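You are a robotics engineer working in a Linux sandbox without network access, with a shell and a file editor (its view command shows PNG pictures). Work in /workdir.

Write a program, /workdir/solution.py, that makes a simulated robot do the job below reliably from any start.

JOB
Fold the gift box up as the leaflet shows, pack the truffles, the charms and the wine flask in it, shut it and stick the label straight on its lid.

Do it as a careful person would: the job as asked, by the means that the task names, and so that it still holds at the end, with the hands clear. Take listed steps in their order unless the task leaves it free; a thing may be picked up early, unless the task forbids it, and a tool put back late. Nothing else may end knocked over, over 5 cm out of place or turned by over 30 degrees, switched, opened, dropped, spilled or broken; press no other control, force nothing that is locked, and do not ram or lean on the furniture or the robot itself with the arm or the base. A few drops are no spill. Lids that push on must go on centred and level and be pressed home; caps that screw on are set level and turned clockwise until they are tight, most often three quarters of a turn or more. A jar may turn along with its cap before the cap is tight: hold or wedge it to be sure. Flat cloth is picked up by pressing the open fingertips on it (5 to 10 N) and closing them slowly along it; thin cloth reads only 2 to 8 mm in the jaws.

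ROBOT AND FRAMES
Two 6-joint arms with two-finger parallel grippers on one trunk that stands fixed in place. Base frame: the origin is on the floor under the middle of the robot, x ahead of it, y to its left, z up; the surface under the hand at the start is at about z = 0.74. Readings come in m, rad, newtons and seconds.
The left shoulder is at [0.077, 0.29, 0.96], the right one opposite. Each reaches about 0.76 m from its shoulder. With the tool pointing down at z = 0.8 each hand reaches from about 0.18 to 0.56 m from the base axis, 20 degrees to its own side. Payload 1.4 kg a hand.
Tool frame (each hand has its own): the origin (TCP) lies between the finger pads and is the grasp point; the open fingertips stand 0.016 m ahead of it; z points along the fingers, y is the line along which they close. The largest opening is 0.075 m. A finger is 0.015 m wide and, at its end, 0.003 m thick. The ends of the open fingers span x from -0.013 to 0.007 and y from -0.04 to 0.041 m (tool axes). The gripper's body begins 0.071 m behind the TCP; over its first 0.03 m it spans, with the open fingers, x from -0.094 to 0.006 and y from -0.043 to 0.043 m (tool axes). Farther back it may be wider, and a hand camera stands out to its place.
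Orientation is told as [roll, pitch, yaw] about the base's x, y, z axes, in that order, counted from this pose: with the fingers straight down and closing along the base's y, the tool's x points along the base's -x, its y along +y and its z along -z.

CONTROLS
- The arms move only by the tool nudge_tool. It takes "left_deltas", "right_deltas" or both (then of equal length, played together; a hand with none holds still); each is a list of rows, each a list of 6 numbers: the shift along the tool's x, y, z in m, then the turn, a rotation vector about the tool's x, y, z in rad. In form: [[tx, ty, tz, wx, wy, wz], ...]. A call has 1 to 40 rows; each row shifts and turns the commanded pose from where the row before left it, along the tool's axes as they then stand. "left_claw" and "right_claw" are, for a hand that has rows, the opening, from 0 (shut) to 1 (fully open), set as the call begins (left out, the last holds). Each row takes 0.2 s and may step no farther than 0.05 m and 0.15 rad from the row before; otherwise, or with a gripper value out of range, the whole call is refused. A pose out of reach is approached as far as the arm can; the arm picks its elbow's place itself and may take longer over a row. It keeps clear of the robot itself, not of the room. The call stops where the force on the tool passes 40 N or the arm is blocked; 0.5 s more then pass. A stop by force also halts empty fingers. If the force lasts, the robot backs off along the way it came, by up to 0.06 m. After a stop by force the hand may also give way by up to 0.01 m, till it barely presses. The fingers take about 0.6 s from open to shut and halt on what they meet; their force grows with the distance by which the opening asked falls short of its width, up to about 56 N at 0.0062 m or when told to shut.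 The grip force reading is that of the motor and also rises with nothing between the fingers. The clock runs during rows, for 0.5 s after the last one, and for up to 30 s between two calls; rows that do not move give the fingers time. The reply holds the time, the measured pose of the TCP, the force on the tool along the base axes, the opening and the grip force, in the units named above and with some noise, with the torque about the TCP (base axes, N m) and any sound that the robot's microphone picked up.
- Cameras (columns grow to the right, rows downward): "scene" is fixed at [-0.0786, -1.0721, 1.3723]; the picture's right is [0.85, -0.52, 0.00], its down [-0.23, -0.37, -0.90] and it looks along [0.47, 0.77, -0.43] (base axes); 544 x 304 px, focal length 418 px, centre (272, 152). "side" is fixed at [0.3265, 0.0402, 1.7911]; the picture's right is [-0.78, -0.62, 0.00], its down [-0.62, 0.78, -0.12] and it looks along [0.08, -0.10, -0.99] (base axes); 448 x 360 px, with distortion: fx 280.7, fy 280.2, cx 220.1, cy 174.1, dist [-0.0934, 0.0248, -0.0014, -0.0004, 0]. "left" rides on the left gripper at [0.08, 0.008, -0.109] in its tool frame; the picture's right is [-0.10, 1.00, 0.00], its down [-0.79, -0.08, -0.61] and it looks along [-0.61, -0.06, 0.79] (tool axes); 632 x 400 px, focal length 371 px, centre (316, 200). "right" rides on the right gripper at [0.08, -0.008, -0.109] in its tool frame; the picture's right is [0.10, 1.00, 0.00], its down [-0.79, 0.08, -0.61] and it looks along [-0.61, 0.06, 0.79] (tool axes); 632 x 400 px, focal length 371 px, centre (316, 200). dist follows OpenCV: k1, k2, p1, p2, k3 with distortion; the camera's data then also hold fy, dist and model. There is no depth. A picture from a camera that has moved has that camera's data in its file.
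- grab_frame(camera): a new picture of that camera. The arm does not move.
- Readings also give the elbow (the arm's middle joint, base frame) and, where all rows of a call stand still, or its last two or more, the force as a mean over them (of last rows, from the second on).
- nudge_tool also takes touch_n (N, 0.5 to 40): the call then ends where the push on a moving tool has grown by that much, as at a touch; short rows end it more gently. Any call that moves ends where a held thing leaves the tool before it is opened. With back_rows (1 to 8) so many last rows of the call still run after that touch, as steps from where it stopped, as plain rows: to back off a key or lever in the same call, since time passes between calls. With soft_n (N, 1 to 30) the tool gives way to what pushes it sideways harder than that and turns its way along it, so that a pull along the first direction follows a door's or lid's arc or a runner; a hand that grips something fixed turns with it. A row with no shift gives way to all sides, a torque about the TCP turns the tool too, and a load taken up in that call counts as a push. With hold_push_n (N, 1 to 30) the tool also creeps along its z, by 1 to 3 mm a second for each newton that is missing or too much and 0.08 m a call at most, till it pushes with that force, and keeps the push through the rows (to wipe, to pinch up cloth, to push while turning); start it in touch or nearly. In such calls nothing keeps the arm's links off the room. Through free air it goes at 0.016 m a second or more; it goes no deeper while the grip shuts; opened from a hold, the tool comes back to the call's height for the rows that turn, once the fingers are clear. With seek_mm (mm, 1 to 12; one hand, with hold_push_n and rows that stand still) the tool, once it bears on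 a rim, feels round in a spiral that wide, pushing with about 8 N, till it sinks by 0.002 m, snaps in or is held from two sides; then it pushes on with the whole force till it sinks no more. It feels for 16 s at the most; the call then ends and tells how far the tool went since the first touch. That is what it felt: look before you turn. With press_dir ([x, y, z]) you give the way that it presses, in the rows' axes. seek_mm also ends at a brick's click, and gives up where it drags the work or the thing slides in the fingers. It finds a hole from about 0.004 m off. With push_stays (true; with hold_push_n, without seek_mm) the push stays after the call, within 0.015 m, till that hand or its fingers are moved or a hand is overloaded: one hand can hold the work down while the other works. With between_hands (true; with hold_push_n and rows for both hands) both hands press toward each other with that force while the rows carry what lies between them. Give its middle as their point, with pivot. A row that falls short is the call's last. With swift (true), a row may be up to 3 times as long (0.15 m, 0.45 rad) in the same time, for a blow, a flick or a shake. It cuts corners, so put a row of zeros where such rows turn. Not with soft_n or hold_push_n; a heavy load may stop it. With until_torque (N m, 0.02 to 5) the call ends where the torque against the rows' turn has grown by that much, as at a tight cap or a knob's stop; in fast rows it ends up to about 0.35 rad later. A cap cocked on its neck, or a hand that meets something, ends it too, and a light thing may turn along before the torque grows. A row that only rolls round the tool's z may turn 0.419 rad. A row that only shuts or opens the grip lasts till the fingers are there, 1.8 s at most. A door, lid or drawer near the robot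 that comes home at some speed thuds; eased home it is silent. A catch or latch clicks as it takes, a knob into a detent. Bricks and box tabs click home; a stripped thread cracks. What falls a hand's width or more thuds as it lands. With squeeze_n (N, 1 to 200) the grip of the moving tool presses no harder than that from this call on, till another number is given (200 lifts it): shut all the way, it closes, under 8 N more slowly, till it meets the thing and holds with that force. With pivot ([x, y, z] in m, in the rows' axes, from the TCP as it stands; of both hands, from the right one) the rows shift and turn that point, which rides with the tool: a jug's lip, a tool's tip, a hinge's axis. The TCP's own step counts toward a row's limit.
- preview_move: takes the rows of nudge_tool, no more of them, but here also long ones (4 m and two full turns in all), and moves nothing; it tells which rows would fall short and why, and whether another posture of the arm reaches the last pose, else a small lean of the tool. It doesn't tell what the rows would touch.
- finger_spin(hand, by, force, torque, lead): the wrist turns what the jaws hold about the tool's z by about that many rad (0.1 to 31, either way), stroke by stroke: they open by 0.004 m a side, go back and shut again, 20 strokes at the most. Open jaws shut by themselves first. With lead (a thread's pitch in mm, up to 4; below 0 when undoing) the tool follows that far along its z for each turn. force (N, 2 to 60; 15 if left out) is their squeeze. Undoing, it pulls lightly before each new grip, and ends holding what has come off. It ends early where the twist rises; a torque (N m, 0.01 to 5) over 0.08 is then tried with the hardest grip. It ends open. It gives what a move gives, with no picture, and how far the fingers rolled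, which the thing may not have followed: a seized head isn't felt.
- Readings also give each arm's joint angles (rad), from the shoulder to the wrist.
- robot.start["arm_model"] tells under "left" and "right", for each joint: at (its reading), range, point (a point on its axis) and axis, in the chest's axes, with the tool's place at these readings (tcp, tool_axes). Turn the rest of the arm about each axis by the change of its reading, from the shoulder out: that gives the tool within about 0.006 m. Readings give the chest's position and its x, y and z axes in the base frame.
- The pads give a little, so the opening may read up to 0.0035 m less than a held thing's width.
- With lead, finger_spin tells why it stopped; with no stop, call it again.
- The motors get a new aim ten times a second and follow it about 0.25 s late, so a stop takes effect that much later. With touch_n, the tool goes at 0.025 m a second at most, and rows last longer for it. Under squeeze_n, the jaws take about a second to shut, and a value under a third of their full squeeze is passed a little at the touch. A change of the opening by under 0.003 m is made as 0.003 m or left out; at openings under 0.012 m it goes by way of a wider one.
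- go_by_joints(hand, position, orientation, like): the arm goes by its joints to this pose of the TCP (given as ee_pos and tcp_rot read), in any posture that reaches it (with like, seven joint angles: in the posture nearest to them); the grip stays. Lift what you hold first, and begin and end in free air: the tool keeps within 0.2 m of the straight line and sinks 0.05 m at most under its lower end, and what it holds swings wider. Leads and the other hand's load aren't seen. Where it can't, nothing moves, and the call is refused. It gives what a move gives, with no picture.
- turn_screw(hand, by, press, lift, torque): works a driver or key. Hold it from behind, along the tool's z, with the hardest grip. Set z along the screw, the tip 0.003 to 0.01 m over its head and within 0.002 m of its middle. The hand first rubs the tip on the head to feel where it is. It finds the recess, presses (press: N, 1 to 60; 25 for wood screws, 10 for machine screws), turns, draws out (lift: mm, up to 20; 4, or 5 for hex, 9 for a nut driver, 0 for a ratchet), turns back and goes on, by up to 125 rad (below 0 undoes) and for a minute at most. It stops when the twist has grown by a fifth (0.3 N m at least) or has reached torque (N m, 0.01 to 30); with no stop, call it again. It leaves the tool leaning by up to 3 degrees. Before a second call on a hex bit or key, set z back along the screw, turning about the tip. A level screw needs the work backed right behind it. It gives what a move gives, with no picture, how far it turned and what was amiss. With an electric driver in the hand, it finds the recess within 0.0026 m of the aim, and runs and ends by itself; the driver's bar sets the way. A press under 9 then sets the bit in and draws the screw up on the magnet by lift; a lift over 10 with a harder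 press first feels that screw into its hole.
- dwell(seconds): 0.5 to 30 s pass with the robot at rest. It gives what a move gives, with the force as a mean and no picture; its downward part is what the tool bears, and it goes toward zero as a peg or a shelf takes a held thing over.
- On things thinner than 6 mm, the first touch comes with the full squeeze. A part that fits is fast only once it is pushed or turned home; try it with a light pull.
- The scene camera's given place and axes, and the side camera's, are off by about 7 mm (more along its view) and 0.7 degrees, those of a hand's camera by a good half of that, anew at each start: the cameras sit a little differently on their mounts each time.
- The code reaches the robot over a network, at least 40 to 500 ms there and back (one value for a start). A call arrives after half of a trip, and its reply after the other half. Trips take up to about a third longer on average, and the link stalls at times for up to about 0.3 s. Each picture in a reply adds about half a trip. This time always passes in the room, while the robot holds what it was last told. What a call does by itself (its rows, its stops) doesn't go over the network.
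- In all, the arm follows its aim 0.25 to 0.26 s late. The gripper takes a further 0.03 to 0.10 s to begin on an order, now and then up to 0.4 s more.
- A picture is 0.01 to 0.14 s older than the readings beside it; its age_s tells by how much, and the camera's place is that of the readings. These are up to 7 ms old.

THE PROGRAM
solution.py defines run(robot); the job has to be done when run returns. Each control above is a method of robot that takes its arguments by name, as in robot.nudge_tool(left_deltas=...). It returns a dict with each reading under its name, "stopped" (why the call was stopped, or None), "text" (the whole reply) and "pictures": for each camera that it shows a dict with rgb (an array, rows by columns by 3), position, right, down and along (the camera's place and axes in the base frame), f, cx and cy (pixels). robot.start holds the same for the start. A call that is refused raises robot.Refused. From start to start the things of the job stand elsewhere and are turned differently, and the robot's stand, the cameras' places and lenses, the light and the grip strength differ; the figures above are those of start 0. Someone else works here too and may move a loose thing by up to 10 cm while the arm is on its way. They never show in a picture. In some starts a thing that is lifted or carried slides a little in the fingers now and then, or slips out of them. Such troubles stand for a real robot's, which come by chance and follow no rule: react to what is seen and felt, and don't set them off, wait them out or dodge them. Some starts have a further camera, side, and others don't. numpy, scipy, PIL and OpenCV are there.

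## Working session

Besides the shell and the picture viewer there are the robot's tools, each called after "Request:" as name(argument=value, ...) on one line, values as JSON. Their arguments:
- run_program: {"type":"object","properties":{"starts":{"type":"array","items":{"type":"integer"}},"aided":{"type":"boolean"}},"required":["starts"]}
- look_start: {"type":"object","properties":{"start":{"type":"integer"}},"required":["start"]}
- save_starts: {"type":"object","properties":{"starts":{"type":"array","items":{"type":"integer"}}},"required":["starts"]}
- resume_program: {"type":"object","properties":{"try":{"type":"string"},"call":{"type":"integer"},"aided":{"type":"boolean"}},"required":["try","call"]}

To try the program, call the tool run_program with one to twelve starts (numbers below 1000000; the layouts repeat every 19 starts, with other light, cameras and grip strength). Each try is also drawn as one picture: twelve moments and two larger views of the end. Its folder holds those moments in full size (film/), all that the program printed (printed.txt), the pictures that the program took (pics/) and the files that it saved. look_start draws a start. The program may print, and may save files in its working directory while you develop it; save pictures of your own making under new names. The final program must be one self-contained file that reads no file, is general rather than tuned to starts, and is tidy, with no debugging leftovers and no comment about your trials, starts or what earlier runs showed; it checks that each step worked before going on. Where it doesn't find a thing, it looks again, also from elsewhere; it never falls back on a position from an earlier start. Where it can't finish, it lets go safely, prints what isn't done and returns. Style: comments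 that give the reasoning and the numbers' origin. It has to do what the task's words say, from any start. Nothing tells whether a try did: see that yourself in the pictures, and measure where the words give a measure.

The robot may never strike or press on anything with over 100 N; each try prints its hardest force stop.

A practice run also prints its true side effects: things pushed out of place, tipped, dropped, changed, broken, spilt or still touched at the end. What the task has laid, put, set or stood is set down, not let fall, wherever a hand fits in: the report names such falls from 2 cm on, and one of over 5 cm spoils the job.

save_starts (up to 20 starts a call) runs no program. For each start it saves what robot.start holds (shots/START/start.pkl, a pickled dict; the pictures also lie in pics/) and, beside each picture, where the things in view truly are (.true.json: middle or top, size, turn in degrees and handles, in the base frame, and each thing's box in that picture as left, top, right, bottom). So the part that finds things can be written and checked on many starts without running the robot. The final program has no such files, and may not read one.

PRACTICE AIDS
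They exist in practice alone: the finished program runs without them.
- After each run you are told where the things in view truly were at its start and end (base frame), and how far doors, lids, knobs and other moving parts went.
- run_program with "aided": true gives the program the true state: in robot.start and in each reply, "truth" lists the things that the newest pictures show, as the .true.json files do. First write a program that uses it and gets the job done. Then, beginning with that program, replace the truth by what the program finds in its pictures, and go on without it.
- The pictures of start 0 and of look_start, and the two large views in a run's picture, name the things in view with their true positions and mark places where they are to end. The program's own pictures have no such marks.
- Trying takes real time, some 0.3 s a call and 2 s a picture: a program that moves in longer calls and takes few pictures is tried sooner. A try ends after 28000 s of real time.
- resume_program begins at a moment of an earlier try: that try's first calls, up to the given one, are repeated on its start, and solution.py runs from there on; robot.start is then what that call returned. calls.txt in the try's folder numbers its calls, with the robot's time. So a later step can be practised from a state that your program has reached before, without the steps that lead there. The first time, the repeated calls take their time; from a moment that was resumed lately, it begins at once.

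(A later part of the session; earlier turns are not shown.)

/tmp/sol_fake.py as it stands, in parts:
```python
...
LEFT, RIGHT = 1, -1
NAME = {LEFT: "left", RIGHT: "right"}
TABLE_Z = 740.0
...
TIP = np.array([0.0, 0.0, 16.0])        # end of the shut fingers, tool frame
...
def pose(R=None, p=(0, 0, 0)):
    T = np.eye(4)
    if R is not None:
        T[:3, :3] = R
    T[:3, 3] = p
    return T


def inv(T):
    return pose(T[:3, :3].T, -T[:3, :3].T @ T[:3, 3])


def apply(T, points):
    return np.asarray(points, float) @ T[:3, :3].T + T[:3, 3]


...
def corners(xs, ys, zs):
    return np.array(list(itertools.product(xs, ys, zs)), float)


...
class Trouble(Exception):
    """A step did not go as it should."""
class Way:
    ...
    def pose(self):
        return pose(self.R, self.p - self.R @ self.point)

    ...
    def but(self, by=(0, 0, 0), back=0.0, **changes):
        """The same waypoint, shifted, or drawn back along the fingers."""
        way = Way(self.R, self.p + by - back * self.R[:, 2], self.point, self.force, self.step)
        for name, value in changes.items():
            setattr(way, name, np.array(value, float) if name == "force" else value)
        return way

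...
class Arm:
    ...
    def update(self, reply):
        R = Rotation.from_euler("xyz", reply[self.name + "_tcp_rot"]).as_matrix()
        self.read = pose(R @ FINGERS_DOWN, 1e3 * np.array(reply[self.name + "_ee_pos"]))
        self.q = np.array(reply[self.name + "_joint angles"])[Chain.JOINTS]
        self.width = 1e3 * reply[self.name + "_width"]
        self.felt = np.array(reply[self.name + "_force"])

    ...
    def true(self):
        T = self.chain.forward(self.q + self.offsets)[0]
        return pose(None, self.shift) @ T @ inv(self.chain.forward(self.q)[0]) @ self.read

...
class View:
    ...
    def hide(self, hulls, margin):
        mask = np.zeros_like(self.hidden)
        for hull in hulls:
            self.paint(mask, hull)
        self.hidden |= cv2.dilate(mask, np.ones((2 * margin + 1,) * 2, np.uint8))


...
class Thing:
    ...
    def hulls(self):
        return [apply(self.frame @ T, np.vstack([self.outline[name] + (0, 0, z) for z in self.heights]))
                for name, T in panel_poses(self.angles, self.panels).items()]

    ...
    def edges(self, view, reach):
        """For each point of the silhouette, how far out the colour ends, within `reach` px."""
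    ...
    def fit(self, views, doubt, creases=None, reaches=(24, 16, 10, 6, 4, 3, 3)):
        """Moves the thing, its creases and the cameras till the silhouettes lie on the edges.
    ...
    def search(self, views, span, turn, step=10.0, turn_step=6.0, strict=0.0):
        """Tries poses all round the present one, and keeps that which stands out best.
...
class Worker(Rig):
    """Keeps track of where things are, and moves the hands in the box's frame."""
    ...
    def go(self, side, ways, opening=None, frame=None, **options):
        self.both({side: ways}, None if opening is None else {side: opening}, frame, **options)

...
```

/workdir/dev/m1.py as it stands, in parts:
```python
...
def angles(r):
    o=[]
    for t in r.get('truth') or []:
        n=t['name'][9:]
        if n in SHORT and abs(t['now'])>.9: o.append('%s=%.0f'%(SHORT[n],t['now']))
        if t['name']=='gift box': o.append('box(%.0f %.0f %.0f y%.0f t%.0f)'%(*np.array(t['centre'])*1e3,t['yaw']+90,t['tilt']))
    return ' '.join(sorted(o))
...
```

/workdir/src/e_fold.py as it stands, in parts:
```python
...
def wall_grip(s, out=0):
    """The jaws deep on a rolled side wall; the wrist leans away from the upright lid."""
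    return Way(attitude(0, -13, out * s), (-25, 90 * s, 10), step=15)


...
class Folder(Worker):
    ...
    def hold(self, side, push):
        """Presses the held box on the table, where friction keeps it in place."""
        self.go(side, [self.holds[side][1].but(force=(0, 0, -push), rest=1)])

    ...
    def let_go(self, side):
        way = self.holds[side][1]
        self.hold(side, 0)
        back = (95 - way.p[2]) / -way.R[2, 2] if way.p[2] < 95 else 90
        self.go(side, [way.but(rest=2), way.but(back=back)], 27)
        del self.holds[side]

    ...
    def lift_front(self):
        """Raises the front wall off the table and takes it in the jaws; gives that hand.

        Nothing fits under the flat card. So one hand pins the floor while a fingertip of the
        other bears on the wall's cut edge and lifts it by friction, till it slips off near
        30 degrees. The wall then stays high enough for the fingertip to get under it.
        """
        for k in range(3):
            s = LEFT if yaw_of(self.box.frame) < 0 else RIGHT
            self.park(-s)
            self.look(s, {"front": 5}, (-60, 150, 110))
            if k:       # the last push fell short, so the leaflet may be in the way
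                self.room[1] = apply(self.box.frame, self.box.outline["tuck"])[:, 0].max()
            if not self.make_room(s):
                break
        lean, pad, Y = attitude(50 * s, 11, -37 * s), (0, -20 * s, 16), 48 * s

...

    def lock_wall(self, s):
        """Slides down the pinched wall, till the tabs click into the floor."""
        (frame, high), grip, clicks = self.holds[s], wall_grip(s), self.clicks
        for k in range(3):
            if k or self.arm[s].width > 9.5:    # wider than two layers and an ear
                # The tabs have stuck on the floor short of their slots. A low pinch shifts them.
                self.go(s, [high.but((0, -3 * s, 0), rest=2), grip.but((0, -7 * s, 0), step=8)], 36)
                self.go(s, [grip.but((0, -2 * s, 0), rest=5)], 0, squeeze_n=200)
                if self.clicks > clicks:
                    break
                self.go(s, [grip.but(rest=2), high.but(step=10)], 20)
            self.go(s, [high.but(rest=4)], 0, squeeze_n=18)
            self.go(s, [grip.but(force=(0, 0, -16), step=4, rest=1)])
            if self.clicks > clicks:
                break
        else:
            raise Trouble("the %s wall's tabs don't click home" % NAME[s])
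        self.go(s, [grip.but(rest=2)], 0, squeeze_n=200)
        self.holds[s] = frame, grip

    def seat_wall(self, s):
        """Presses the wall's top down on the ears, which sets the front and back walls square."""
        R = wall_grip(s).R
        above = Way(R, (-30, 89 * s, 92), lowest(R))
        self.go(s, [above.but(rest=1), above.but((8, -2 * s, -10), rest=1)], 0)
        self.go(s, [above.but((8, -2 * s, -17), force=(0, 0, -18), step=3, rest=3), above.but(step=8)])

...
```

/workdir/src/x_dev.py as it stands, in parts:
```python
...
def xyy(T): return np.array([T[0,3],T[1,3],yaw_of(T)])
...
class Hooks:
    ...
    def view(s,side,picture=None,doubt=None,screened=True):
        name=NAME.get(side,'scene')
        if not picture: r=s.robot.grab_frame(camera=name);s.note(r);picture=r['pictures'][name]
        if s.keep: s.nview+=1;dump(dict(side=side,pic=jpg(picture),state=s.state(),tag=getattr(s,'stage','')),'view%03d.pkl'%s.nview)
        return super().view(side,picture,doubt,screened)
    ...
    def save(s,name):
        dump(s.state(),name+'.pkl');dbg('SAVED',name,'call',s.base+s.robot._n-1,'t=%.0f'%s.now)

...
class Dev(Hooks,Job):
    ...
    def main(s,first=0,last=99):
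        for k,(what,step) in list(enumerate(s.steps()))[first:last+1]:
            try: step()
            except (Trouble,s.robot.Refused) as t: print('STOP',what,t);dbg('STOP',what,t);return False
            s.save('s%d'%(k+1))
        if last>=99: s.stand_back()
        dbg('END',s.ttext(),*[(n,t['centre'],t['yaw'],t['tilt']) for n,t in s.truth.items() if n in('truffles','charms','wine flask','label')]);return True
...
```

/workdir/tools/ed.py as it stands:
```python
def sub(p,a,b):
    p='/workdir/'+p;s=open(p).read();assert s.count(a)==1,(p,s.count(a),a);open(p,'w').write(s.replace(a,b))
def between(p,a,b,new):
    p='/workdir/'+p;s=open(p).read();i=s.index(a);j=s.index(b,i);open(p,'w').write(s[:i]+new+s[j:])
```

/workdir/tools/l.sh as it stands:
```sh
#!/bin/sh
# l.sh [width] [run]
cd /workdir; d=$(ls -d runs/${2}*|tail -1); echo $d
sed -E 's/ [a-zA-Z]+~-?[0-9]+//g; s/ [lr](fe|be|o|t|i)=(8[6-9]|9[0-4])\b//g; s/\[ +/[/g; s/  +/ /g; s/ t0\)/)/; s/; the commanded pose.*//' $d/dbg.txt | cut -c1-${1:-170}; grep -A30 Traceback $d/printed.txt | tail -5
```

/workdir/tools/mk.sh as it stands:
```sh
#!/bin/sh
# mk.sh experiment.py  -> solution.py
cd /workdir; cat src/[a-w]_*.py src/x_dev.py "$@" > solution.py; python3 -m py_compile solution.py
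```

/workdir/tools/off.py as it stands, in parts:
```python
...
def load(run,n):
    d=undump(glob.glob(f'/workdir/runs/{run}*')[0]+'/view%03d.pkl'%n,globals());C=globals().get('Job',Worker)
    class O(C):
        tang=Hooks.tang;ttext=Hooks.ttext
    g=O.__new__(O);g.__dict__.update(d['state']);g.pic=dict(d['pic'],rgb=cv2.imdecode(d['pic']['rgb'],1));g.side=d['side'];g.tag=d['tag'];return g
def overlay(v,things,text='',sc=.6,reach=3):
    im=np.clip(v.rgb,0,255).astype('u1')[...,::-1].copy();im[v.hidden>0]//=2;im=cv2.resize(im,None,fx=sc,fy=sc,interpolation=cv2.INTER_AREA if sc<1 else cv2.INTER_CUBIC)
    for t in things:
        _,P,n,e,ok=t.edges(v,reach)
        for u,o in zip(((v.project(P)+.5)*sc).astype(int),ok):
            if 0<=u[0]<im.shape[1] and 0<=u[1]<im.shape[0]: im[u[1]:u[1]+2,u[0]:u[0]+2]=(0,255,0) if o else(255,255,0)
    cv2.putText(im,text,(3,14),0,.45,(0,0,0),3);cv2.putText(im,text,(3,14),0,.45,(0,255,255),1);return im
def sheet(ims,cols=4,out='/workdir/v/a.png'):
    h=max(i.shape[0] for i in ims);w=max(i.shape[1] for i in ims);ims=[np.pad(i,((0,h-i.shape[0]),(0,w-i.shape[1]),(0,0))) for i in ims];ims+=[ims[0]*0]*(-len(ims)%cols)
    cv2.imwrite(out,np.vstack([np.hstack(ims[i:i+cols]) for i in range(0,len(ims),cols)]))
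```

```bash
cd /workdir && tools/l.sh 150 100 | cut -c1-150 | head -80
```

```text
runs/100_start20
 c95 R [-37 -62 29]>[-37 -65 29] F[-2 0 10] w2 | B=56 F=124 rfe=-3 ro=2 box(329 -54 y-1 t2)
 c96 L [-18 80 60]>[-18 81 60] F[-2 2 9] w0 | B=55 F=124 box(329 -56 y-1)
 c97 R [-37 -62 29]>[-37 -61 30] F[2 1 0] w75 L [-15 80 58]>[-18 79 52] F[1 1 5] w0 | B=55 F=135 box(323 -56 y1)
 c98 L [3 80 39]>[0 80 37] F[-2 0 13] w0 | B=55 F=144 lfe=-14 rfe=-14 box(323 -56 y1)
 c100 L [-18 80 60]>[-19 79 56] F[2 0 2] w0 | B=55 F=126 lfe=-7 rfe=-7 box(321 -56 y2)
 c101 R [-37 -62 29]>[-37 -66 26] F[-1 -1 4] w2 | B=57 F=124 lfe=-7 rfe=-7 box(326 -55 y3)
 c102 L [-18 150 120]>[-18 151 120] F[1 -3 -1] w0 | B=57 F=123 lfe=-7 rfe=-7 box(326 -55 y3)
 c103 R [-56 -62 35]>[-56 -58 36] F[1 2 1] w2 | F=90 b=61 lfe=-7 rfe=-7 box(325 -50 y2 t2)
204 c94 overfold_front | F=90 b=61 lfe=-7 rfe=-7 box(325 -50 y2 t2)
 c104 R [-56 -62 35]>[-57 -60 37] F[1 0 0] w36 | F=85 b=61 lfe=-7 rfe=-7 box(325 -50 y2)
 c105 L [-30 150 145]>[-30 151 145] F[-1 0 0] w75 | B=59 F=85 lfe=-7 rfe=-7 box(325 -50 y2)
 look L v34 q0.98 e(-3.8 -0.7 y-0.9) L-7 sh [1.6 -1.1 -1.3]
 c108 R [-56 -62 35]>[-56 -61 36] F[0 -2 0] w2 | B=60 F=90 lfe=-7 rfe=-7 box(325 -50 y2)
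 c109 R [-56 -62 35]>[-57 -62 35] F[-1 -1 11] w2 | B=60 F=90 lfe=-7 rfe=-7 box(324 -51 y2)
213 c94 set_front | B=60 F=90 lfe=-7 rfe=-7 box(324 -51 y2)
SAVED s2 call 109 t=213
222 c109 carry R | B=60 F=90 lfe=-7 rfe=-7 box(333 -91 y-1)
 look L v36 q0.98 e(-4.0 -2.4 y-0.9) L-8 sh [1.8 -0.3 -1.6]
 look L v38 q0.99 e(-5.8 -3.0 y-0.4) lbe+5 L-6 sh [-0.4 0.7 0.0]
250 c114 fold_back_ear L | box(333 -91 y-1)
 look L v40 q0.97 e(-6.3 -2.9 y-0.9) lfe-5 lbe+5 L-6 sh [0.1 1.8 1.2]
267 c121 fold_front_ear L | box(337 -94 y-2)
 look L v42 q0.97 e(-5.3 -1.0 y-0.9) lfe-3 lo-40 lbe-7 L-6 sh [-1.0 0.1 -1.7]
292 c128 raise_flap L | box(335 -96 y-2)
SAVED s3 call 137 t=292
301 c137 carry R | B=68 F=90 lfe=85 rfe=-7 box(335 -1 y1)
 look L v44 q0.98 e(-4.0 -2.5 y-0.4) lfe-3 lbe-7 sh [-0.4 0.3 2.0]
 settle off 2.5
 look R v46 q0.98 e(-4.9 -2.8 y-0.8) lbe+5 sh [-0.2 0.7 -1.9]
 look L v48 q0.97 e(-4.6 -2.5 y-1.3) sh [1.4 0.2 2.7]
334 c142 take_lid | L=3 b=86 lbe=78 lfe=83 lo=32 box(335 0 y2)
348 c159 roll_wall L | F=84 L=3 b=86 li=44 box(335 0 y2)
 c164 L [-25 67 38]>[-26 67 40] F[-2 1 1] w55 | B=86 F=84 L=3 li=41 box(335 0 y1)
 c165 L [-25 75 38]>[-26 74 38] F[-2 1 2] w40 | B=86 F=84 L=3 li=50 box(335 0 y2)
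 c166 L [-25 82 38]>[-26 82 39] F[0 -1 0] w24 | F=84 L=3 b=87 li=68 box(335 0 y2)
 c167 L [-25 88 38]>[-27 88 40] F[0 1 4] w9 | F=84 L=3 b=87 li=111 lt=69 box(335 -1 y2)
 c168 L [-25 90 38]>[-26 90 39] F[-2 1 11] w9 | F=84 L=3 b=87 li=111 lt=69 box(335 -1 y2)
354 c163 pinch_wall L | F=84 L=3 b=87 li=111 lt=69 box(335 -1 y2)
 c169 L [-25 90 38]>[-26 89 40] F[2 -2 5] w9 | F=84 L=3 b=87 li=111 lt=69 box(335 -1 y2)
 !! heard: click, click stopped in row 7 (left hand): the force on the tool passed its limit at 40 N (the readings are from after the stop)
 c170 L [-25 90 25]>[-25 90 25] F[-1 0 4] w9 | B=87 F=87 L=2 box(335 -1 y2)
358 c168 lock_wall L TROUBLE stopped in row 7 (left hand): the force on the tool passed its limit at 40 N (the readings are from after the stop)
STOP folding the left side wall stopped in row 7 (left hand): the force on the tool passed its limit at 40 N (the readings are from after the stop)
```

```bash
cd /workdir; PYTHONPATH=tools python3 - <<'E'
from ed import *
between('src/e_fold.py','    def lock_wall(self, s):','    def seat_wall(self, s):','''    def lock_wall(self, s):
        """Slides down the pinched wall, which draws the tabs into the floor till they click."""
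        (frame, high), grip, clicks = self.holds[s], wall_grip(s), self.clicks
        for k in range(3):
            if k or self.arm[s].width > 10.5:   # two layers and an ear read 9 mm
                # The tabs have stuck on the floor short of their slots. A low pinch shifts them.
                self.go(s, [high.but((0, -3 * s, 0), rest=2), grip.but((0, -7 * s, 0), step=8)], 36)
                self.go(s, [grip.but((0, -2 * s, 0), rest=5)], 0, squeeze_n=200)
                self.go(s, [grip.but(rest=2), high.but(step=10)], 20)
            # The pads slide under twice their squeeze. Aimed just past them, the hand pushes with 30 N at most.
            squeeze, z = 16, high.p[2]
            self.go(s, [high.but(rest=4)], 0, squeeze_n=squeeze)
            while self.clicks == clicks and z > 16 and squeeze > 6:
                self.go(s, [grip.but((0, 0, z - 14), force=(0, 0, -21), step=3, rest=2)], 0, squeeze_n=squeeze)
                before, z = z, apply(inv(frame) @ self.arm[s].true(), TIP)[2]
                squeeze -= 2 * (z > before - 1.5)
            self.hold(s, 0)
            if self.clicks > clicks:
                break
        else:
            raise Trouble("the %s wall's tabs don't click home" % NAME[s])
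        self.go(s, [high.but(rest=2), grip.but(step=10)], 22, squeeze_n=200)
        self.go(s, [grip.but(rest=3)], 0)
        self.holds[s] = frame, grip

''')
sub('src/e_fold.py','''            self.hold(s, 0)
            if self.clicks > clicks:''','''            self.go(s, [grip.but((0, 0, z - 10))])
            if self.clicks > clicks:''')
sub('src/e_fold.py','''        self.go(s, [high.but(rest=2), grip.but(step=10)], 22, squeeze_n=200)''','''        self.go(s, [grip.but((0, 0, z - 10), rest=2), grip.but(step=10)], 22, squeeze_n=200)''')
sub('src/e_fold.py','''self.go(s, [high.but((0, -3 * s, 0), rest=2), grip.but((0, -7 * s, 0), step=8)], 36)''','''self.go(s, [grip.but((0, -3 * s, z - 10), rest=2), grip.but((0, -7 * s, 0), step=8)], 36)''')
sub('src/e_fold.py','''        for k in range(3):
            if k or self.arm[s].width''','''        z = high.p[2]
        for k in range(3):
            if k or self.arm[s].width''')
E
grep -n "def lock_wall" -A28 src/e_fold.py | head -3
cat > dev/k1.py <<'E'

def run(robot):
    g=robot.g=Dev(robot,'100_start20/c168',168);g.watch=('lock_wall','seat_wall')
    g.lock_wall(LEFT);g.let_go(RIGHT);g.box.angles.update(back=84, front=87, lid=0);g.save('s4');g.main(4,5)
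E
tools/mk.sh dev/k1.py
```

```text
385:    def lock_wall(self, s):
386-        """Slides down the pinched wall, which draws the tabs into the floor till they click."""
387-        (frame, high), grip, clicks = self.holds[s], wall_grip(s), self.clicks
```

Request:
resume_program(try="100_start20", call=168, aided=true)

```text
start 20: the program ran to its end; ended at 665 s after 147 calls; force stops 0; side effects: none; picture: runs/101_start20/film.png
truly, at the start (base frame, m): gift box middle [0.324, -0.036, 0.741], turned -121.0 degrees; truffles middle [0.369, 0.286, 0.753], turned -81.0 degrees; gift box inside top [0.328, -0.038, 0.743], turned -121.0 degrees; charms middle [0.285, 0.274, 0.753], turned -81.0 degrees; wine flask middle [0.453, 0.299, 0.755], turned 9.0 degrees; label middle [0.338, -0.446, 0.815], turned -64.0 degrees; gift box left front ear middle [0.306, 0.11, 0.741], turned to -0.0 degrees (shut 90.0, open 0.0); gift box left outer wall middle [0.391, 0.075, 0.741], turned to -0.0 degrees (shut 90.0, open 0.0); gift box left wall top middle [0.411, 0.108, 0.741], turned to 0.0 degrees (shut 90.0, open 0.0); gift box left inner wall middle [0.431, 0.141, 0.741], turned to 0.0 degrees (shut 90.0, open 0.0); gift box front wall middle [0.246, 0.012, 0.741], turned to 0.0 degrees (shut 90.0, open 0.0); gift tray middle [0.369, 0.286, 0.746], turned -81.0 degrees; gift box right front ear middle [0.187, -0.087, 0.741], turned to -0.0 degrees (shut 90.0, open 0.0); gift box right outer wall middle [0.258, -0.146, 0.741], turned to -0.0 degrees (shut 90.0, open 0.0); gift box right wall top middle [0.238, -0.179, 0.741], turned to 0.0 degrees (shut 90.0, open 0.0); gift box left back ear middle [0.462, 0.016, 0.741], turned to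 0.0 degrees (shut 90.0, open 0.0)
truly, at the end (base frame, m): gift box middle [0.364, 0.008, 0.741], turned -62.0 degrees; truffles middle [0.371, 0.003, 0.751], turned -61.0 degrees; gift box inside top [0.367, 0.009, 0.743], turned -62.0 degrees; charms middle [0.365, 0.003, 0.768], turned -62.0 degrees; wine flask middle [0.361, 0.013, 0.786], turned 29.0 degrees; label middle [0.338, -0.446, 0.815], turned -64.0 degrees; gift box left wall top middle [0.321, 0.087, 0.813], turned to 82.3 degrees (shut 90.0, open 0.0); gift box left lid wing middle [0.364, 0.131, 0.867], turned to 1.0 degrees (shut 90.0, open 0.0); gift box left outer wall middle [0.32, 0.09, 0.777], turned to 89.6 degrees (shut 90.0, open 0.0); gift box left front ear middle [0.293, 0.072, 0.776], turned to 89.5 degrees (shut 90.0, open 0.0); gift box left inner wall middle [0.323, 0.084, 0.778], turned to 97.0 degrees (shut 90.0, open 0.0); gift box left back ear middle [0.349, 0.102, 0.776], turned to 89.5 degrees (shut 90.0, open 0.0); gift box lid middle [0.416, 0.036, 0.867], turned to -1.0 degrees (shut 90.0, open 0.0); gift box front wall middle [0.314, -0.019, 0.777], turned to 89.5 degrees (shut 90.0, open 0.0); gift box back wall middle [0.414, 0.035, 0.777], turned to 89.1 degrees (shut 90.0, open 0.0); label feeder middle [0.377, -0.427, 0.777], turned -64.0 degrees
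truly, parts that move: gift box left front ear turns from 90 (shut) to 0 (open) degrees: -0 at the start, -20.2 to 145.5 on the way, 89.5 at the end; gift box left outer wall turns from 90 (shut) to 0 (open) degrees: -0 at the start, -0 to 90.3 on the way, 89.6 at the end; gift box left wall top turns from 90 (shut) to 0 (open) degrees: 0 at the start, 0 to 90.9 on the way, 82.3 at the end; gift box left inner wall turns from 90 (shut) to 0 (open) degrees: 0 at the start, 0 to 111.1 on the way, 97 at the end; gift box front wall turns from 90 (shut) to 0 (open) degrees: 0 at the start, 0 to 145.7 on the way, 89.5 at the end; gift box right front ear turns from 90 (shut) to 0 (open) degrees: -0 at the start, -20.2 to 146.4 on the way, 89.5 at the end; gift box right outer wall turns from 90 (shut) to 0 (open) degrees: -0 at the start, -0 to 90.3 on the way, 89.6 at the end; gift box right wall top turns from 90 (shut) to 0 (open) degrees: 0 at the start, 0 to 99.2 on the way, 82.6 at the end
```

```bash
cd /workdir && tools/l.sh 130 101 | cut -c1-130 | head -80
```

```text
runs/101_start20
 c169 L [-25 90 38]>[-26 89 40] F[1 -2 3] w9 | F=84 L=3 b=87 li=111 lt=69 box(335 -1 y2)
 c170 L [-25 90 34]>[-30 93 33] F[-2 2 27] w9 | F=84 L=3 b=87 li=106 lt=75 box(335 -1 y2)
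 !! heard: click, click
 c171 L [-25 90 29]>[-30 94 30] F[-2 -1 34] w9 | F=87 L=2 b=87 li=97 lt=83 box(335 -1 y2)
 c172 L [-25 90 30]>[-26 89 35] F[1 0 16] w9 | F=87 L=2 b=87 li=97 lt=83 box(335 -1 y2)
 c173 L [-25 90 10]>[-26 90 11] F[-2 2 2] w22 | B=87 F=88 L=2 li=97 lt=83 box(335 -1 y2)
 c174 L [-25 90 10]>[-25 90 11] F[0 0 1] w8 | B=87 F=88 L=2 li=98 lt=83 box(335 0 y2)
364 c168 lock_wall L | B=87 F=88 L=2 li=98 lt=83 box(335 0 y2)
 c175 R [61 -62 166]>[64 -61 166] F[2 0 0] w2 | B=87 F=88 li=98 lt=83 box(335 0 y1)
 c176 R [63 -133 222]>[64 -133 222] F[-3 1 -1] w27 | B=87 F=88 li=98 lt=83 box(335 0 y1)
SAVED s4 call 176 t=368
377 c176 carry L | B=88 F=88 li=98 lt=82 box(332 54 y1)
 c179 R [-30 -150 145]>[-32 -148 145] F[-2 -1 -1] w75 | B=88 F=88 li=98 lt=82 rfe=-7 box(332 54 y1)
 settle off 3.2
 look R v50 q0.78 e(-6.0 0.7 y0.1) lt+8 li-8 sh [0.4 0.2 -0.1]
 look R v52 q0.80 e(-4.2 0.3 y-0.4) lt+7 li-8 rbe-59 sh [1.5 -0.3 -0.7]
406 c181 fold_back_ear R | box(332 56 y1)
 look R v54 q0.82 e(-2.9 0.7 y-0.6) lt+7 li-8 rfe-6 sh [-0.6 -1.1 0.4]
423 c188 fold_front_ear R | box(333 58 y1)
 look R v56 q0.86 e(-1.9 1.9 y-1.4) lt+7 li-8 ro-37 sh [-2.1 1.3 -1.2]
448 c195 raise_flap R | box(333 60 y2)
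463 c204 roll_wall R | b=89 li=98 lt=83 ri=28 rt=99 box(333 60 y1)
469 c208 pinch_wall R | b=90 li=98 lt=83 ri=81 rt=85 box(333 61 y1)
 c214 R [-25 -83 10]>[-26 -79 12] F[0 -1 2] w36 | b=88 li=98 lt=82 ri=68 box(333 60 y1)
 c215 R [-25 -88 10]>[-26 -87 12] F[2 2 3] w8 | b=90 li=98 lt=82 ri=111 rt=69 box(333 62 y1)
 c216 R [-25 -90 38]>[-27 -90 39] F[1 -1 -1] w20 | b=88 li=98 lt=82 ri=108 rt=70 box(332 61 y1)
 c217 R [-25 -90 38]>[-27 -89 39] F[1 1 1] w9 | b=88 li=98 lt=82 ri=108 rt=72 box(332 60 y1)
 !! heard: click, click
 c218 R [-25 -90 34]>[-28 -91 30] F[0 1 15] w9 | b=88 li=98 lt=82 ri=98 rt=82 box(332 60 y1)
 c219 R [-25 -90 30]>[-26 -89 32] F[-1 0 0] w9 | b=88 li=98 lt=82 ri=98 rt=82 box(332 60 y1)
 c220 R [-25 -90 10]>[-27 -89 12] F[0 -1 1] w22 | b=88 li=98 lt=82 ri=97 rt=82 box(332 60 y1)
 c221 R [-25 -90 10]>[-27 -89 12] F[1 2 2] w8 | b=89 li=98 lt=82 ri=98 rt=83 box(333 59 y1)
484 c213 lock_wall R | b=89 li=98 lt=82 ri=98 rt=83 box(333 59 y1)
 c222 R [-25 -90 10]>[-27 -90 11] F[0 0 12] w8 | b=89 li=98 lt=82 ri=98 rt=83 box(333 59 y1)
 c223 L [-25 90 10]>[-28 94 9] F[-1 2 -2] w8 | b=88 li=98 lt=82 ri=97 rt=83 box(333 59 y1)
 c224 L [-45 90 95]>[-45 91 94] F[1 -1 -1] w27 | F=89 b=88 li=98 lt=81 ri=97 rt=83 box(333 59 y1)
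 c225 L [-22 87 82]>[-24 88 83] F[-1 0 1] w0 | b=88 li=98 lt=81 ri=97 rt=83 box(333 59 y1)
 c226 L [-30 89 92]>[-30 89 92] F[-2 2 0] w0 | b=89 li=98 lt=81 ri=97 rt=83 box(333 59 y1)
493 c224 seat_wall L | b=89 li=98 lt=81 ri=97 rt=83 box(333 59 y1)
 c227 L [-25 90 10]>[-26 90 11] F[0 0 2] w34 | b=89 li=98 lt=81 ri=97 rt=83 box(333 59 y1)
 c228 L [-25 90 10]>[-25 88 11] F[-1 -3 0] w9 | b=88 li=99 lt=82 ri=98 rt=83 box(333 61 y1)
 c229 L [-25 90 10]>[-26 88 10] F[2 -4 8] w9 | b=90 li=99 lt=82 ri=98 rt=83 box(333 61 y1)
 c230 L [-25 90 10]>[-26 88 10] F[1 -4 8] w9 | b=90 li=99 lt=82 ri=98 rt=83 box(333 61 y1)
 c231 R [-25 -90 10]>[-26 -88 12] F[-2 -1 2] w8 | b=90 li=99 lt=82 ri=98 rt=83 box(333 61 y1)
 c232 R [-45 -90 95]>[-46 -90 96] F[0 0 -2] w27 | F=90 b=89 li=98 lt=82 ri=97 rt=83 box(333 61 y1 t1)
 c233 R [-22 -87 82]>[-23 -87 84] F[-2 -1 1] w0 | b=89 li=98 lt=82 ri=97 rt=83 box(333 61 y1 t1)
 c234 R [-30 -89 92]>[-31 -89 92] F[1 0 0] w0 | b=89 li=98 lt=83 ri=97 rt=83 box(333 61 y1 t1)
507 c232 seat_wall R | b=89 li=98 lt=83 ri=97 rt=83 box(333 61 y1 t1)
 c235 R [-25 -382 170]>[-27 -382 172] F[-2 1 -1] w0 | B=89 F=90 L=-2 li=98 lt=83 box(333 61 y1 t1)
SAVED s5 call 235 t=509
513 c235 carry L | B=89 F=90 li=97 lt=83 ri=97 box(362 8 y28)
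 c238 L [-25 90 10]>[-24 94 12] F[1 0 0] w8 | B=89 F=90 li=97 lt=83 ri=97 box(362 9 y28)
 c239 L [-45 90 95]>[-45 91 95] F[1 0 -2] w27 | B=89 F=90 li=97 lt=82 box(362 9 y28)
 c240 L [-62 130 105]>[-62 131 105] F[-2 2 1] w27 | B=89 F=90 li=97 lt=82 box(362 9 y28)
 look L v58 q1.00 e(-3.6 -2.7 y-0.7) lt+8 li-7 rt+7 ri-7 sh [-0.9 1.3 -0.5]
559 c240 pack_item truffles TROUBLE it isn't found | box(362 9 y28)
 look L v68 q1.00 e(-3.5 -1.6 y-0.6) lt+8 li-7 rt+7 ri-7 sh [-1.6 1.5 -0.4]
 settle off 3.0
 item v73 ffles e(-9.5 15.9 y-1.7)
599 c259 pack_item truffles | B=89 F=90 li=97 lt=82 box(364 8 y28)
 look L v74 q0.99 e(-3.6 -1.3 y-0.3) lt+8 li-7 rt+7 ri-7 sh [-1.8 1.9 -0.2]
 settle off 4.1
 item v78 harms e(-3.3 5.6 y-1.4)
632 c279 pack_item charms | B=89 F=90 li=97 lt=82 box(364 8 y28)
 settle off 3.2
 look L v79 q1.00 e(-3.6 -1.4 y-0.3) lt+8 li-7 rt+7 ri-7 sh [-1.5 1.9 -0.3]
 settle off 5.2
 settle off 3.3
 item v83 flask e(-0.1 -14.1 y-1.6)
665 c297 pack_item wine flask | B=89 F=90 li=97 lt=82 box(364 8 y28)
SAVED s6 call 315 t=665
END B=89 F=90 li=97 lt=82 box(364 8 y28) ('truffles', [0.371, 0.003, 0.751], -61.0, 0) ('charms', [0.365, 0.003, 0.768], -62.0, 0)
```

```bash
cd /workdir && sed -n 1,300p src/c_vision.py; sed -n 333,370p src/c_vision.py
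```

```text
# ---------------------------------------------------------------- seeing

# Each colour test is about 1 higher on its thing than on what lies around it. They use
# ratios, of the channels or of neighbouring pixels, so shade and exposure matter little.

def red_card(r, g, b):
    """The card gives 0.24 here, wood 0.03; the last term leaves out the mauve walls."""
    red = (r + b - 2 * g - 2 * np.maximum(b - g - 0.15 * (r - g), 0)) / (r + g + b + 30)
    return np.clip(red / 0.24, 0, 1)


def grey(r, g, b):
    """The feeder and the tray give about 0, wood -0.12."""
    return np.clip((b - r) / (r + g + b + 30), -0.14, 0.03) / 0.12


def teal(r, g, b):
    return np.clip((g + b - 2 * r) / (r + g + b + 30) / 0.2, 0, 1)


def dark(r, g, b):
    return -np.log(np.maximum(np.maximum(r, g), b) + 20)


def amber(r, g, b):
    """The wine gives 0.2 or more, wood 0.1; the last term leaves out the card."""
    return np.clip((r - b) / (r + g + b + 30), 0.06, 0.2) / 0.14 - 2 * np.maximum(red_card(r, g, b) - 0.5, 0)


def white(r, g, b):
    """Steep, since in sunlight the feeder's top is nearly as bright as the label."""
    return 2.5 * np.log(np.minimum(np.minimum(r, g), b) + 20)


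def robot_hulls(arm):
    """Convex pieces that cover an arm and its hand, in the base frame."""
    hand = [apply(arm.true(), hull) for hull in hand_hulls(arm.width)]
    joints = arm.chain.forward(arm.q + arm.offsets)[2]
    joints = [joints[0] * (1, 1, 0) + (0, 0, 870), *joints[1:5], hand[-2].mean(0)]
    cube = corners(*[(-42, 42)] * 3)
    return hand + [np.vstack([a + cube, b + cube]) for a, b in zip(joints, joints[1:])]


def camera_pose(picture):
    R = np.array([picture["right"], picture["down"], picture["along"]]).T
    return pose(Rotation.from_matrix(R).as_matrix(), 1e3 * np.array(picture["position"]))


class View:
    """A picture and its camera's pose T, which may be off by `doubt` (mm, degrees).

    `pivot` is the point about which the two doubts are independent.
    """

    def __init__(self, picture, T, pivot, doubt):
        rgb = np.asarray(picture["rgb"])
        self.f = np.array([picture["f"], picture.get("fy", picture["f"])], float)
        self.centre = np.array([picture["cx"], picture["cy"]]) - 0.5
        if picture.get("dist") is not None:
            K = np.array([[self.f[0], 0, self.centre[0]], [0, self.f[1], self.centre[1]], [0, 0, 1]])
            rgb = cv2.undistort(rgb, K, np.array(picture["dist"], float))
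        self.rgb = cv2.GaussianBlur(rgb.astype(np.float32), (0, 0), 0.7)
        self.T, self.pivot, self.doubt = T, np.array(pivot, float), doubt
        self.hidden = np.zeros(rgb.shape[:2], np.uint8)
        self._tested = {}

    def test(self, colour):
        """The picture under a colour test, NaN where something stands in the way."""
        if colour not in self._tested:
            values = colour(*np.moveaxis(self.rgb, 2, 0))
            self._tested[colour] = np.where(self.hidden > 0, np.nan, values)
        return self._tested[colour]

    def pixels(self, local):
        return local[..., :2] / np.maximum(local[..., 2:], 1e-3) * self.f + self.centre

    def project(self, points):
        return self.pixels(apply(inv(self.T), points))

    def paint(self, mask, points):
        """Fills in the convex hull of the points, cut off just before the lens."""
        local = apply(inv(self.T), points)
        seen, behind = local[local[:, 2] >= 15], local[local[:, 2] < 15]
        if len(seen):
            a, b = seen[:, None], behind[None]
            cuts = a + (b - a) * (a[..., 2:] - 15) / (a[..., 2:] - b[..., 2:])
            uv = self.pixels(np.vstack([seen, cuts.reshape(-1, 3)]))
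            cv2.fillConvexPoly(mask, cv2.convexHull(np.round(8 * uv).astype(np.int32)), 1, shift=3)

    def hide(self, hulls, margin):
        mask = np.zeros_like(self.hidden)
        for hull in hulls:
            self.paint(mask, hull)
        self.hidden |= cv2.dilate(mask, np.ones((2 * margin + 1,) * 2, np.uint8))


def sample(image, uv, order=1, outside=np.nan):
    return map_coordinates(image, [uv[..., 1], uv[..., 0]], order=order, cval=outside)


class Thing:
    """Something to find by its silhouette: convex panels, a colour test and a pose.

    Each panel is a slab between the two `heights`. Unless it is `solid`, only its faces
    have the colour.
    """

    def __init__(self, panels, colour, heights, solid=True):
        self.panels, self.colour, self.heights, self.solid = panels, colour, heights, solid
        self.frame, self.angles = planar(0, 0, 0), {}
        self.outline, self.rim, self.inside = {}, {}, {}
        for name, (_, _, _, outline) in panels.items():
            points = self.outline[name] = np.c_[outline, np.zeros(len(outline))]
            rim = []
            for a, b in zip(points, np.roll(points, -1, 0)):
                length = np.linalg.norm(b - a)
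                along = (b - a) / length
                out = np.cross(along, (0, 0, 1))
                out *= np.sign(out @ (a - points.mean(0)))
                rim += [(a + u * along, along, out) for u in np.arange(2.5, length - 1, 4)]
            self.rim[name] = np.array(rim)
            low, high = points.min(0), points.max(0)
            counts = np.maximum(np.round(np.sqrt((high - low) / 3)), 1)
            grid = corners(*[l + (h - l) * (np.arange(n) + 0.5) / n
                             for l, h, n in zip(low, high, counts)])
            p, _, out = self.rim[name].transpose(1, 0, 2)
            self.inside[name] = grid[(((grid[:, None] - p) * out).sum(2) < 0).all(1)]

    def __copy__(self):
        twin = object.__new__(Thing)
        twin.__dict__.update(self.__dict__, angles=dict(self.angles))
        return twin

    @classmethod
    def block(cls, size, colour, heights):
        x, y = size[0] / 2, size[1] / 2
        return cls({"body": (None, None, None, _both([(-x, y), (x, y)]))}, colour, heights)

    def hulls(self):
        return [apply(self.frame @ T, np.vstack([self.outline[name] + (0, 0, z) for z in self.heights]))
                for name, T in panel_poses(self.angles, self.panels).items()]

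    def cover(self, view):
        mask = np.zeros_like(view.hidden)
        for hull in self.hulls():
            under, over = np.split(hull, 2)
            facing = (view.T[:3, 3] - under[0]) @ (over[0] - under[0]) > 0
            view.paint(mask, hull if self.solid else over if facing else under)
        return mask

    def hangs_on(self, name, crease):
        while name is not None and name != crease:
            name = self.panels[name][0]
        return name is not None

    def silhouette(self, view):
        """Points on it: their panels, places, pixels and outward normals in the picture."""
        names, rims = [], []
        for k, (name, T) in enumerate(panel_poses(self.angles, self.panels).items()):
            T = self.frame @ T
            rim = self.rim[name] @ T[:3, :3].T
            rim[:, 0] += T[:3, 3]
            # Of the slab's two faces, that one bounds the picture whose edge lies farther out.
            eye = view.T[:3, 3] - rim[:, 0]
            upper = (eye @ T[:3, 2] > 0) ^ (self.solid & ((eye * rim[:, 2]).sum(1) > 0))
            rim[:, 0] += np.where(upper, *self.heights[::-1])[:, None] * T[:3, 2]
            names += [k] * len(rim)
            rims.append(rim)
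        points, along, out = np.vstack(rims).transpose(1, 0, 2)
        uv = view.project(points)
        normal = (view.project(points + along) - uv)[:, ::-1] * (1, -1)
        normal /= np.linalg.norm(normal, axis=1, keepdims=True) + 1e-9
        normal *= np.sign(((view.project(points + out) - uv) * normal).sum(1))[:, None]
        # Narrow slits show the card's own colour, so an edge needs some room outside it.
        taken = self.cover(view) | view.hidden
        free = apply(inv(view.T), points)[:, 2] > 40
        for gap in (2, 4, 8):
            free &= sample(taken, uv + gap * normal, 0, 1) == 0
        return np.array(names)[free], points[free], uv[free], normal[free]

    def edges(self, view, reach):
        """For each point of the silhouette, how far out the colour ends, within `reach` px."""
        names, points, uv, normal = self.silhouette(view)
        steps = np.arange(-reach - 2, reach + 2.1)
        profile = sample(view.test(self.colour), uv[:, None] + steps[:, None] * normal[:, None])
        drop = np.nan_to_num(profile[:, :-2] - profile[:, 2:])
        k = 1 + (drop[:, 1:-1] * (1 - 0.5 * np.abs(steps[2:-2]) / reach)).argmax(1)
        before, peak, after = (drop[np.arange(len(k)), k + i] for i in (-1, 0, 1))
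        fraction = np.clip(0.5 * (before - after) / np.minimum(before - 2 * peak + after, -1e-6), -1, 1)
        found = peak > 0.15
        return names, points, normal, steps[1:-1][k] + fraction, found

    def fit(self, views, doubt, creases=None, reaches=(24, 16, 10, 6, 4, 3, 3)):
        """Moves the thing, its creases and the cameras till the silhouettes lie on the edges.

        `doubt` is that of its place and turn, `creases` = {name: doubt}. Gives the share
        of the silhouette that then lies on an edge.
        """
        creases = creases or {}
        sigma = np.array([doubt[0], doubt[0], doubt[1], *creases.values()]
                         + [d for view in views for d in view.doubt for _ in range(3)], float)
        moved = np.zeros(len(sigma))
        for reach in reaches:
            rows, errors, scales = [], [], []
            for k, view in enumerate(views):
                names, points, normal, error, found = self.edges(view, reach)
                J, depth = self._slopes(view, names, points, normal, creases)
                row = np.zeros((len(J), len(sigma)))
                first = 3 + len(creases)
                row[:, :first], row[:, first + 6 * k:first + 6 * k + 6] = J[:, :first], J[:, first:]
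                rows.append(row[found])
                errors.append(error[found])
                # Half a pixel from the picture and 0.7 mm from the outline's measures.
                scales.append(np.hypot(0.5, 0.7 * view.f[0] / depth[found]))
            J, error, scale = np.vstack(rows), np.concatenate(errors), np.concatenate(scales)
            step = np.zeros(len(sigma))
            for _ in range(4):
                # Neighbouring points err alike, so five of them count as one.
                slack = np.maximum(reach / 3, scale)
                weight = 0.2 / slack ** 2 / (1 + ((error - J @ step) / slack) ** 2)
                H = J.T @ (J * weight[:, None]) + np.diag(sigma ** -2.0)
                step = np.linalg.solve(H, J.T @ (weight * error) - moved / sigma ** 2)
            moved += step
            self.frame = pose(None, (*step[:2], 0)) @ self.frame @ pose(turn_z(step[2]))
            for name, turn in zip(creases, step[3:]):
                self.angles[name] = self.angles.get(name, 0.0) + turn
            for view, change in zip(views, step[3 + len(creases):].reshape(-1, 6)):
                view.T = pose(None, change[:3]) @ about(view.pivot, change[3:]) @ view.T
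                view.pivot = view.pivot + change[:3]
        self.covariance = np.linalg.inv(H)
        on_edge = np.concatenate([self.edges(view, 3)[4] for view in views])
        return on_edge.mean() if len(on_edge) >= 12 else 0.0

    def _slopes(self, view, names, points, normal, creases):
        """Pixels by which each point moves outward per mm or degree of each unknown."""
        local = apply(inv(view.T), points)
        slope = normal * view.f / local[:, 2:]
        slope = np.c_[slope, -(slope * local[:, :2]).sum(1) / local[:, 2]] @ view.T[:3, :3].T

        def turning(centre):
            return np.radians(np.cross(points - centre, slope))

        columns = [slope[:, :2], turning(self.frame[:3, 3])[:, 2]]
        poses = panel_poses(self.angles, self.panels)
        for crease in creases:
            parent, point, axis, _ = self.panels[crease]
            T = self.frame @ poses[parent]
            rides = np.array([self.hangs_on(name, crease) for name in self.panels])[names]
            columns.append(rides * (turning(apply(T, (*point, 1))) @ (T[:3, :2] @ axis)))
        return np.column_stack(columns + [-slope, -turning(view.pivot)]), local[:, 2]

    def search(self, views, span, turn, step=10.0, turn_step=6.0, strict=0.0):
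        """Tries poses all round the present one, and keeps that which stands out best.

        Gives by how much its colour test exceeds that just outside its silhouette, less
        `strict` times the scatter out there, which tells against the corner of a larger thing.
        """
        poses = panel_poses(self.angles, self.panels)
        top = (0, 0, self.heights[1])
        inside = np.vstack([apply(poses[name], grid + top) for name, grid in self.inside.items()])
        ring = np.vstack([apply(poses[name], rim[::4, 0] + 1.2 * step * rim[::4, 2] + (0, 0, z))
                          for name, rim in self.rim.items() for z in self.heights])
        probes = []
        for view in views:
            wide = copy.copy(view)      # takes in what may come into view at other poses
            wide.f = view.f / 2
            free = sample(self.cover(wide), wide.project(apply(self.frame, ring)), 0, 1) == 0
            probes.append((view, inside, ring[free]))
        shifts = corners(*[np.arange(-span, span + 1, step)] * 2, [0])[:, None]
        best, start = -np.inf, self.frame
        for yaw in np.arange(-turn, turn + 1, turn_step):
            frame, score = start @ pose(turn_z(yaw)), 0
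            for view, *groups in probes:
                means, seen = [], 1.0
                for points in groups:
                    values = sample(view.test(self.colour), view.project(apply(frame, points) + shifts), 0)
                    count = np.isfinite(values).sum(1)
                    means.append(np.nansum(values, 1) / np.maximum(count, 1))
                    seen = np.minimum(seen, count / max(len(points), 1))
                scatter = np.sqrt(np.nansum((values - means[1][:, None]) ** 2, 1) / np.maximum(count, 1))
                score = score + (means[0] - means[1] - strict * scatter) * np.sqrt(seen) / len(views)
            if score.max() > best:
                best, self.frame = score.max(), pose(None, shifts[score.argmax(), 0]) @ frame
        return best

    def mismatch(self, views):
        """The area, in cm2, that is coloured in the pictures or in the model but not in both."""
        total = 0.0
        for view in views:
            colour, cover = view.test(self.colour), self.cover(view) > 0
            wrong = (cover & (colour < 0.5)) | (~cover & (colour > 0.5))
            depth = np.linalg.norm(self.frame[:3, 3] - view.T[:3, 3])
            total += wrong.sum() * (depth / view.f[0] / 10) ** 2
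        return total

    def cut_edge(self, view, name):
        """The length, in cm, over which a panel's brown cut edge shows as a line across the colour."""
        T = self.frame @ panel_poses(self.angles, self.panels)[name]
    count, labels = cv2.connectedComponents(mask)
    if bright < 1.5 * dark + 10 or count < 2:
        return None
    rows, columns = np.nonzero(labels == 1 + np.bincount(labels[-8:].ravel(), minlength=count)[1:].argmax())
    top = rows.min()
    if not 20 < top < 200:
        return None
    middle = columns[(rows > top + 4) & (rows < top + 12)].mean()
    return np.array([x + (middle + 0.5) / 4, y + top / 4]) - 0.5


def camera_place(view, mount, width):
    """Where a hand camera sits in the tool frame, from the two open fingertips, or None."""
    half, rays = width / 2 + 1.75, []
    for g in (-1, 1):
        apex = finger_apex(view, view.pixels(apply(inv(mount), (6, g * half, 15.3))))
        if apex is None:
            return None
        rays.append(mount[:3, :3] @ np.r_[(apex - view.centre) / view.f, 1])
    lengths = np.linalg.lstsq(np.c_[-rays[0], rays[1]], (0, 2 * half, 0), rcond=None)[0]
    place = (6, 0, 15.3) - (rays[0] * lengths[0] + rays[1] * lengths[1]) / 2
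    return place if np.linalg.norm(place - mount[:3, 3]) < 14 else None


def make_goods():
    """The three goods in the order of packing, as measured; each is long along its Y."""
    # The flask's wine shows at its shoulder and round a white label; its neck is gilt.
    flask = Thing({"body": (None, None, None, _both([(-23, 39), (23, 39)])),
                   "neck": (None, None, None, [(-7, 39), (7, 39), (7, 61), (-7, 61)])}, amber, (10, 21))
    flask.inside["body"] = np.vstack([corners((-16, -6, 6, 16), (-33, -29, 30, 34), [0]),
                                      corners((-20, 20), (-15, 0, 15), [0])])
    flask.inside["neck"] = corners((-3, 3), [50], [0])
    return {"truffles": Thing.block((50, 105), dark, (5, 22)),
            "charms": Thing.block((50, 80), teal, (5, 21)),
            "wine flask": flask}
```

```bash
cd /workdir && cat > /tmp/v.py <<'E'
import sys;sys.path.insert(0,'/workdir/tools')
from off import *
ims=[]
for n in (60,61,62,63,71,73,78,83):
    g=load('101',n);v=Worker.view(g,g.side,g.pic)
    name='truffles' if n<75 else 'charms' if n<80 else 'wine flask'
    ims.append(overlay(v,[g.goods[name]],str(n),.45))
sheet(ims,4)
E
python3 /tmp/v.py
```

```text
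(no output)
```

View /workdir/v/a.png

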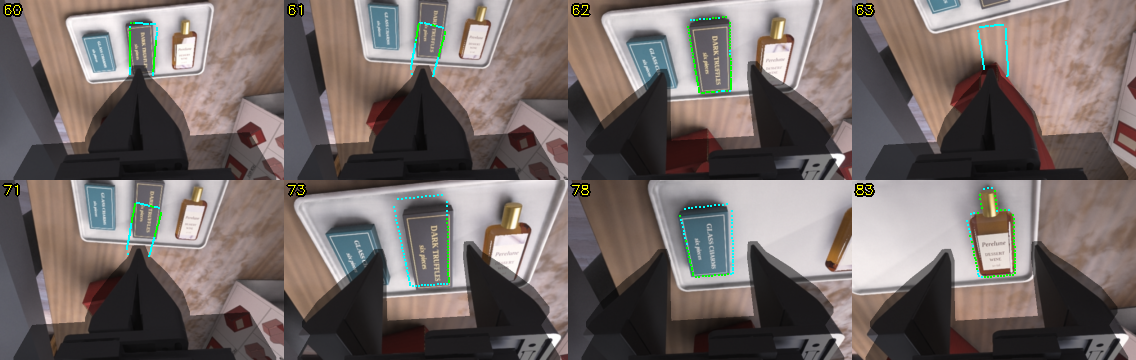

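```bash
cd /workdir && cat > /tmp/v.py <<'E'
import sys;sys.path.insert(0,'/workdir/tools')
from off import *
ims=[]
def spot(g,item,span,turn):
    view=Worker.view(g,LEFT,g.pic,(2.0,0.2));view.T,view.pivot=pose(None,g.arm[1].shift)@view.T,view.pivot+g.arm[1].shift
    view.hide(g.box.hulls() + [corners((0, 200), (-900, 900), (TABLE_Z, 850))], 5)
    so=item.search([view], span, turn, 6, 10, 0.7);a=xyy(item.frame)
    item.fit([view], (8, 6), reaches=(8, 6, 4, 3));return view,so,item.edges(view,5)[4].sum(),a
for run,n,name,span in (('101',60,0,222),('101',62,0,18),('101',71,0,222),('101',72,0,18),('101',73,0,18),('101',82,2,18),('101',83,2,18),('097_start21',63,0,18)):
    g=load(run,n);name=list(g.goods)[name];it=g.goods[name];b=xyy(it.frame)
    v,so,e,a=spot(g,it,span,180 if span>20 else 10);t=g.truth[name]
    print(n,name,'%.2f'%so,e,b,a,xyy(it.frame),t['centre'],t['yaw'],t.get('size'))
    ims.append(overlay(v,[it],str(n),.45))
sheet(ims,4)
E
python3 /tmp/v.py
```

```text
60 truffles 0.44 12 [367.6 284.6   0.0] [ 433.6  422.6 -170.0] [ 432.8  429.0 -172.0] [0.369, 0.286, 0.753] -81.0 [0.105, 0.05, 0.017]
62 truffles 0.43 29 [366.3 289.7   7.8] [360.3 301.7   7.8] [359.9 303.5   7.5] [0.369, 0.286, 0.753] -81.0 [0.105, 0.05, 0.017]
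71 truffles 0.27 63 [367.6 244.6   0.0] [361.6 292.6  10.0] [365.9 289.9   7.7] [0.369, 0.286, 0.753] -81.0 [0.105, 0.05, 0.017]
72 truffles 0.45 35 [365.9 289.9   7.7] [359.9 295.9   7.7] [360.4 294.6   7.7] [0.369, 0.286, 0.753] -81.0 [0.105, 0.05, 0.017]
73 truffles 0.37 33 [360.4 294.6   7.7] [360.4 300.6   7.7] [359.5 301.9   7.3] [0.369, 0.286, 0.753] -81.0 [0.105, 0.05, 0.017]
82 wine flask 0.76 67 [451.7 287.4   7.9] [451.7 287.4   7.9] [452.8 285.6   7.3] [0.453, 0.299, 0.755] 9.0 [0.046, 0.1, 0.02]
83 wine flask 0.89 67 [452.8 285.6   7.3] [452.8 285.6   7.3] [452.9 284.9   7.4] [0.453, 0.299, 0.755] 9.0 [0.046, 0.1, 0.02]
63 truffles 0.41 33 [463.8 399.6   8.8] [463.8 399.6   8.8] [464.1 397.1   8.6] [0.471, 0.39, 0.753] -82.0 [0.105, 0.05, 0.017]
```

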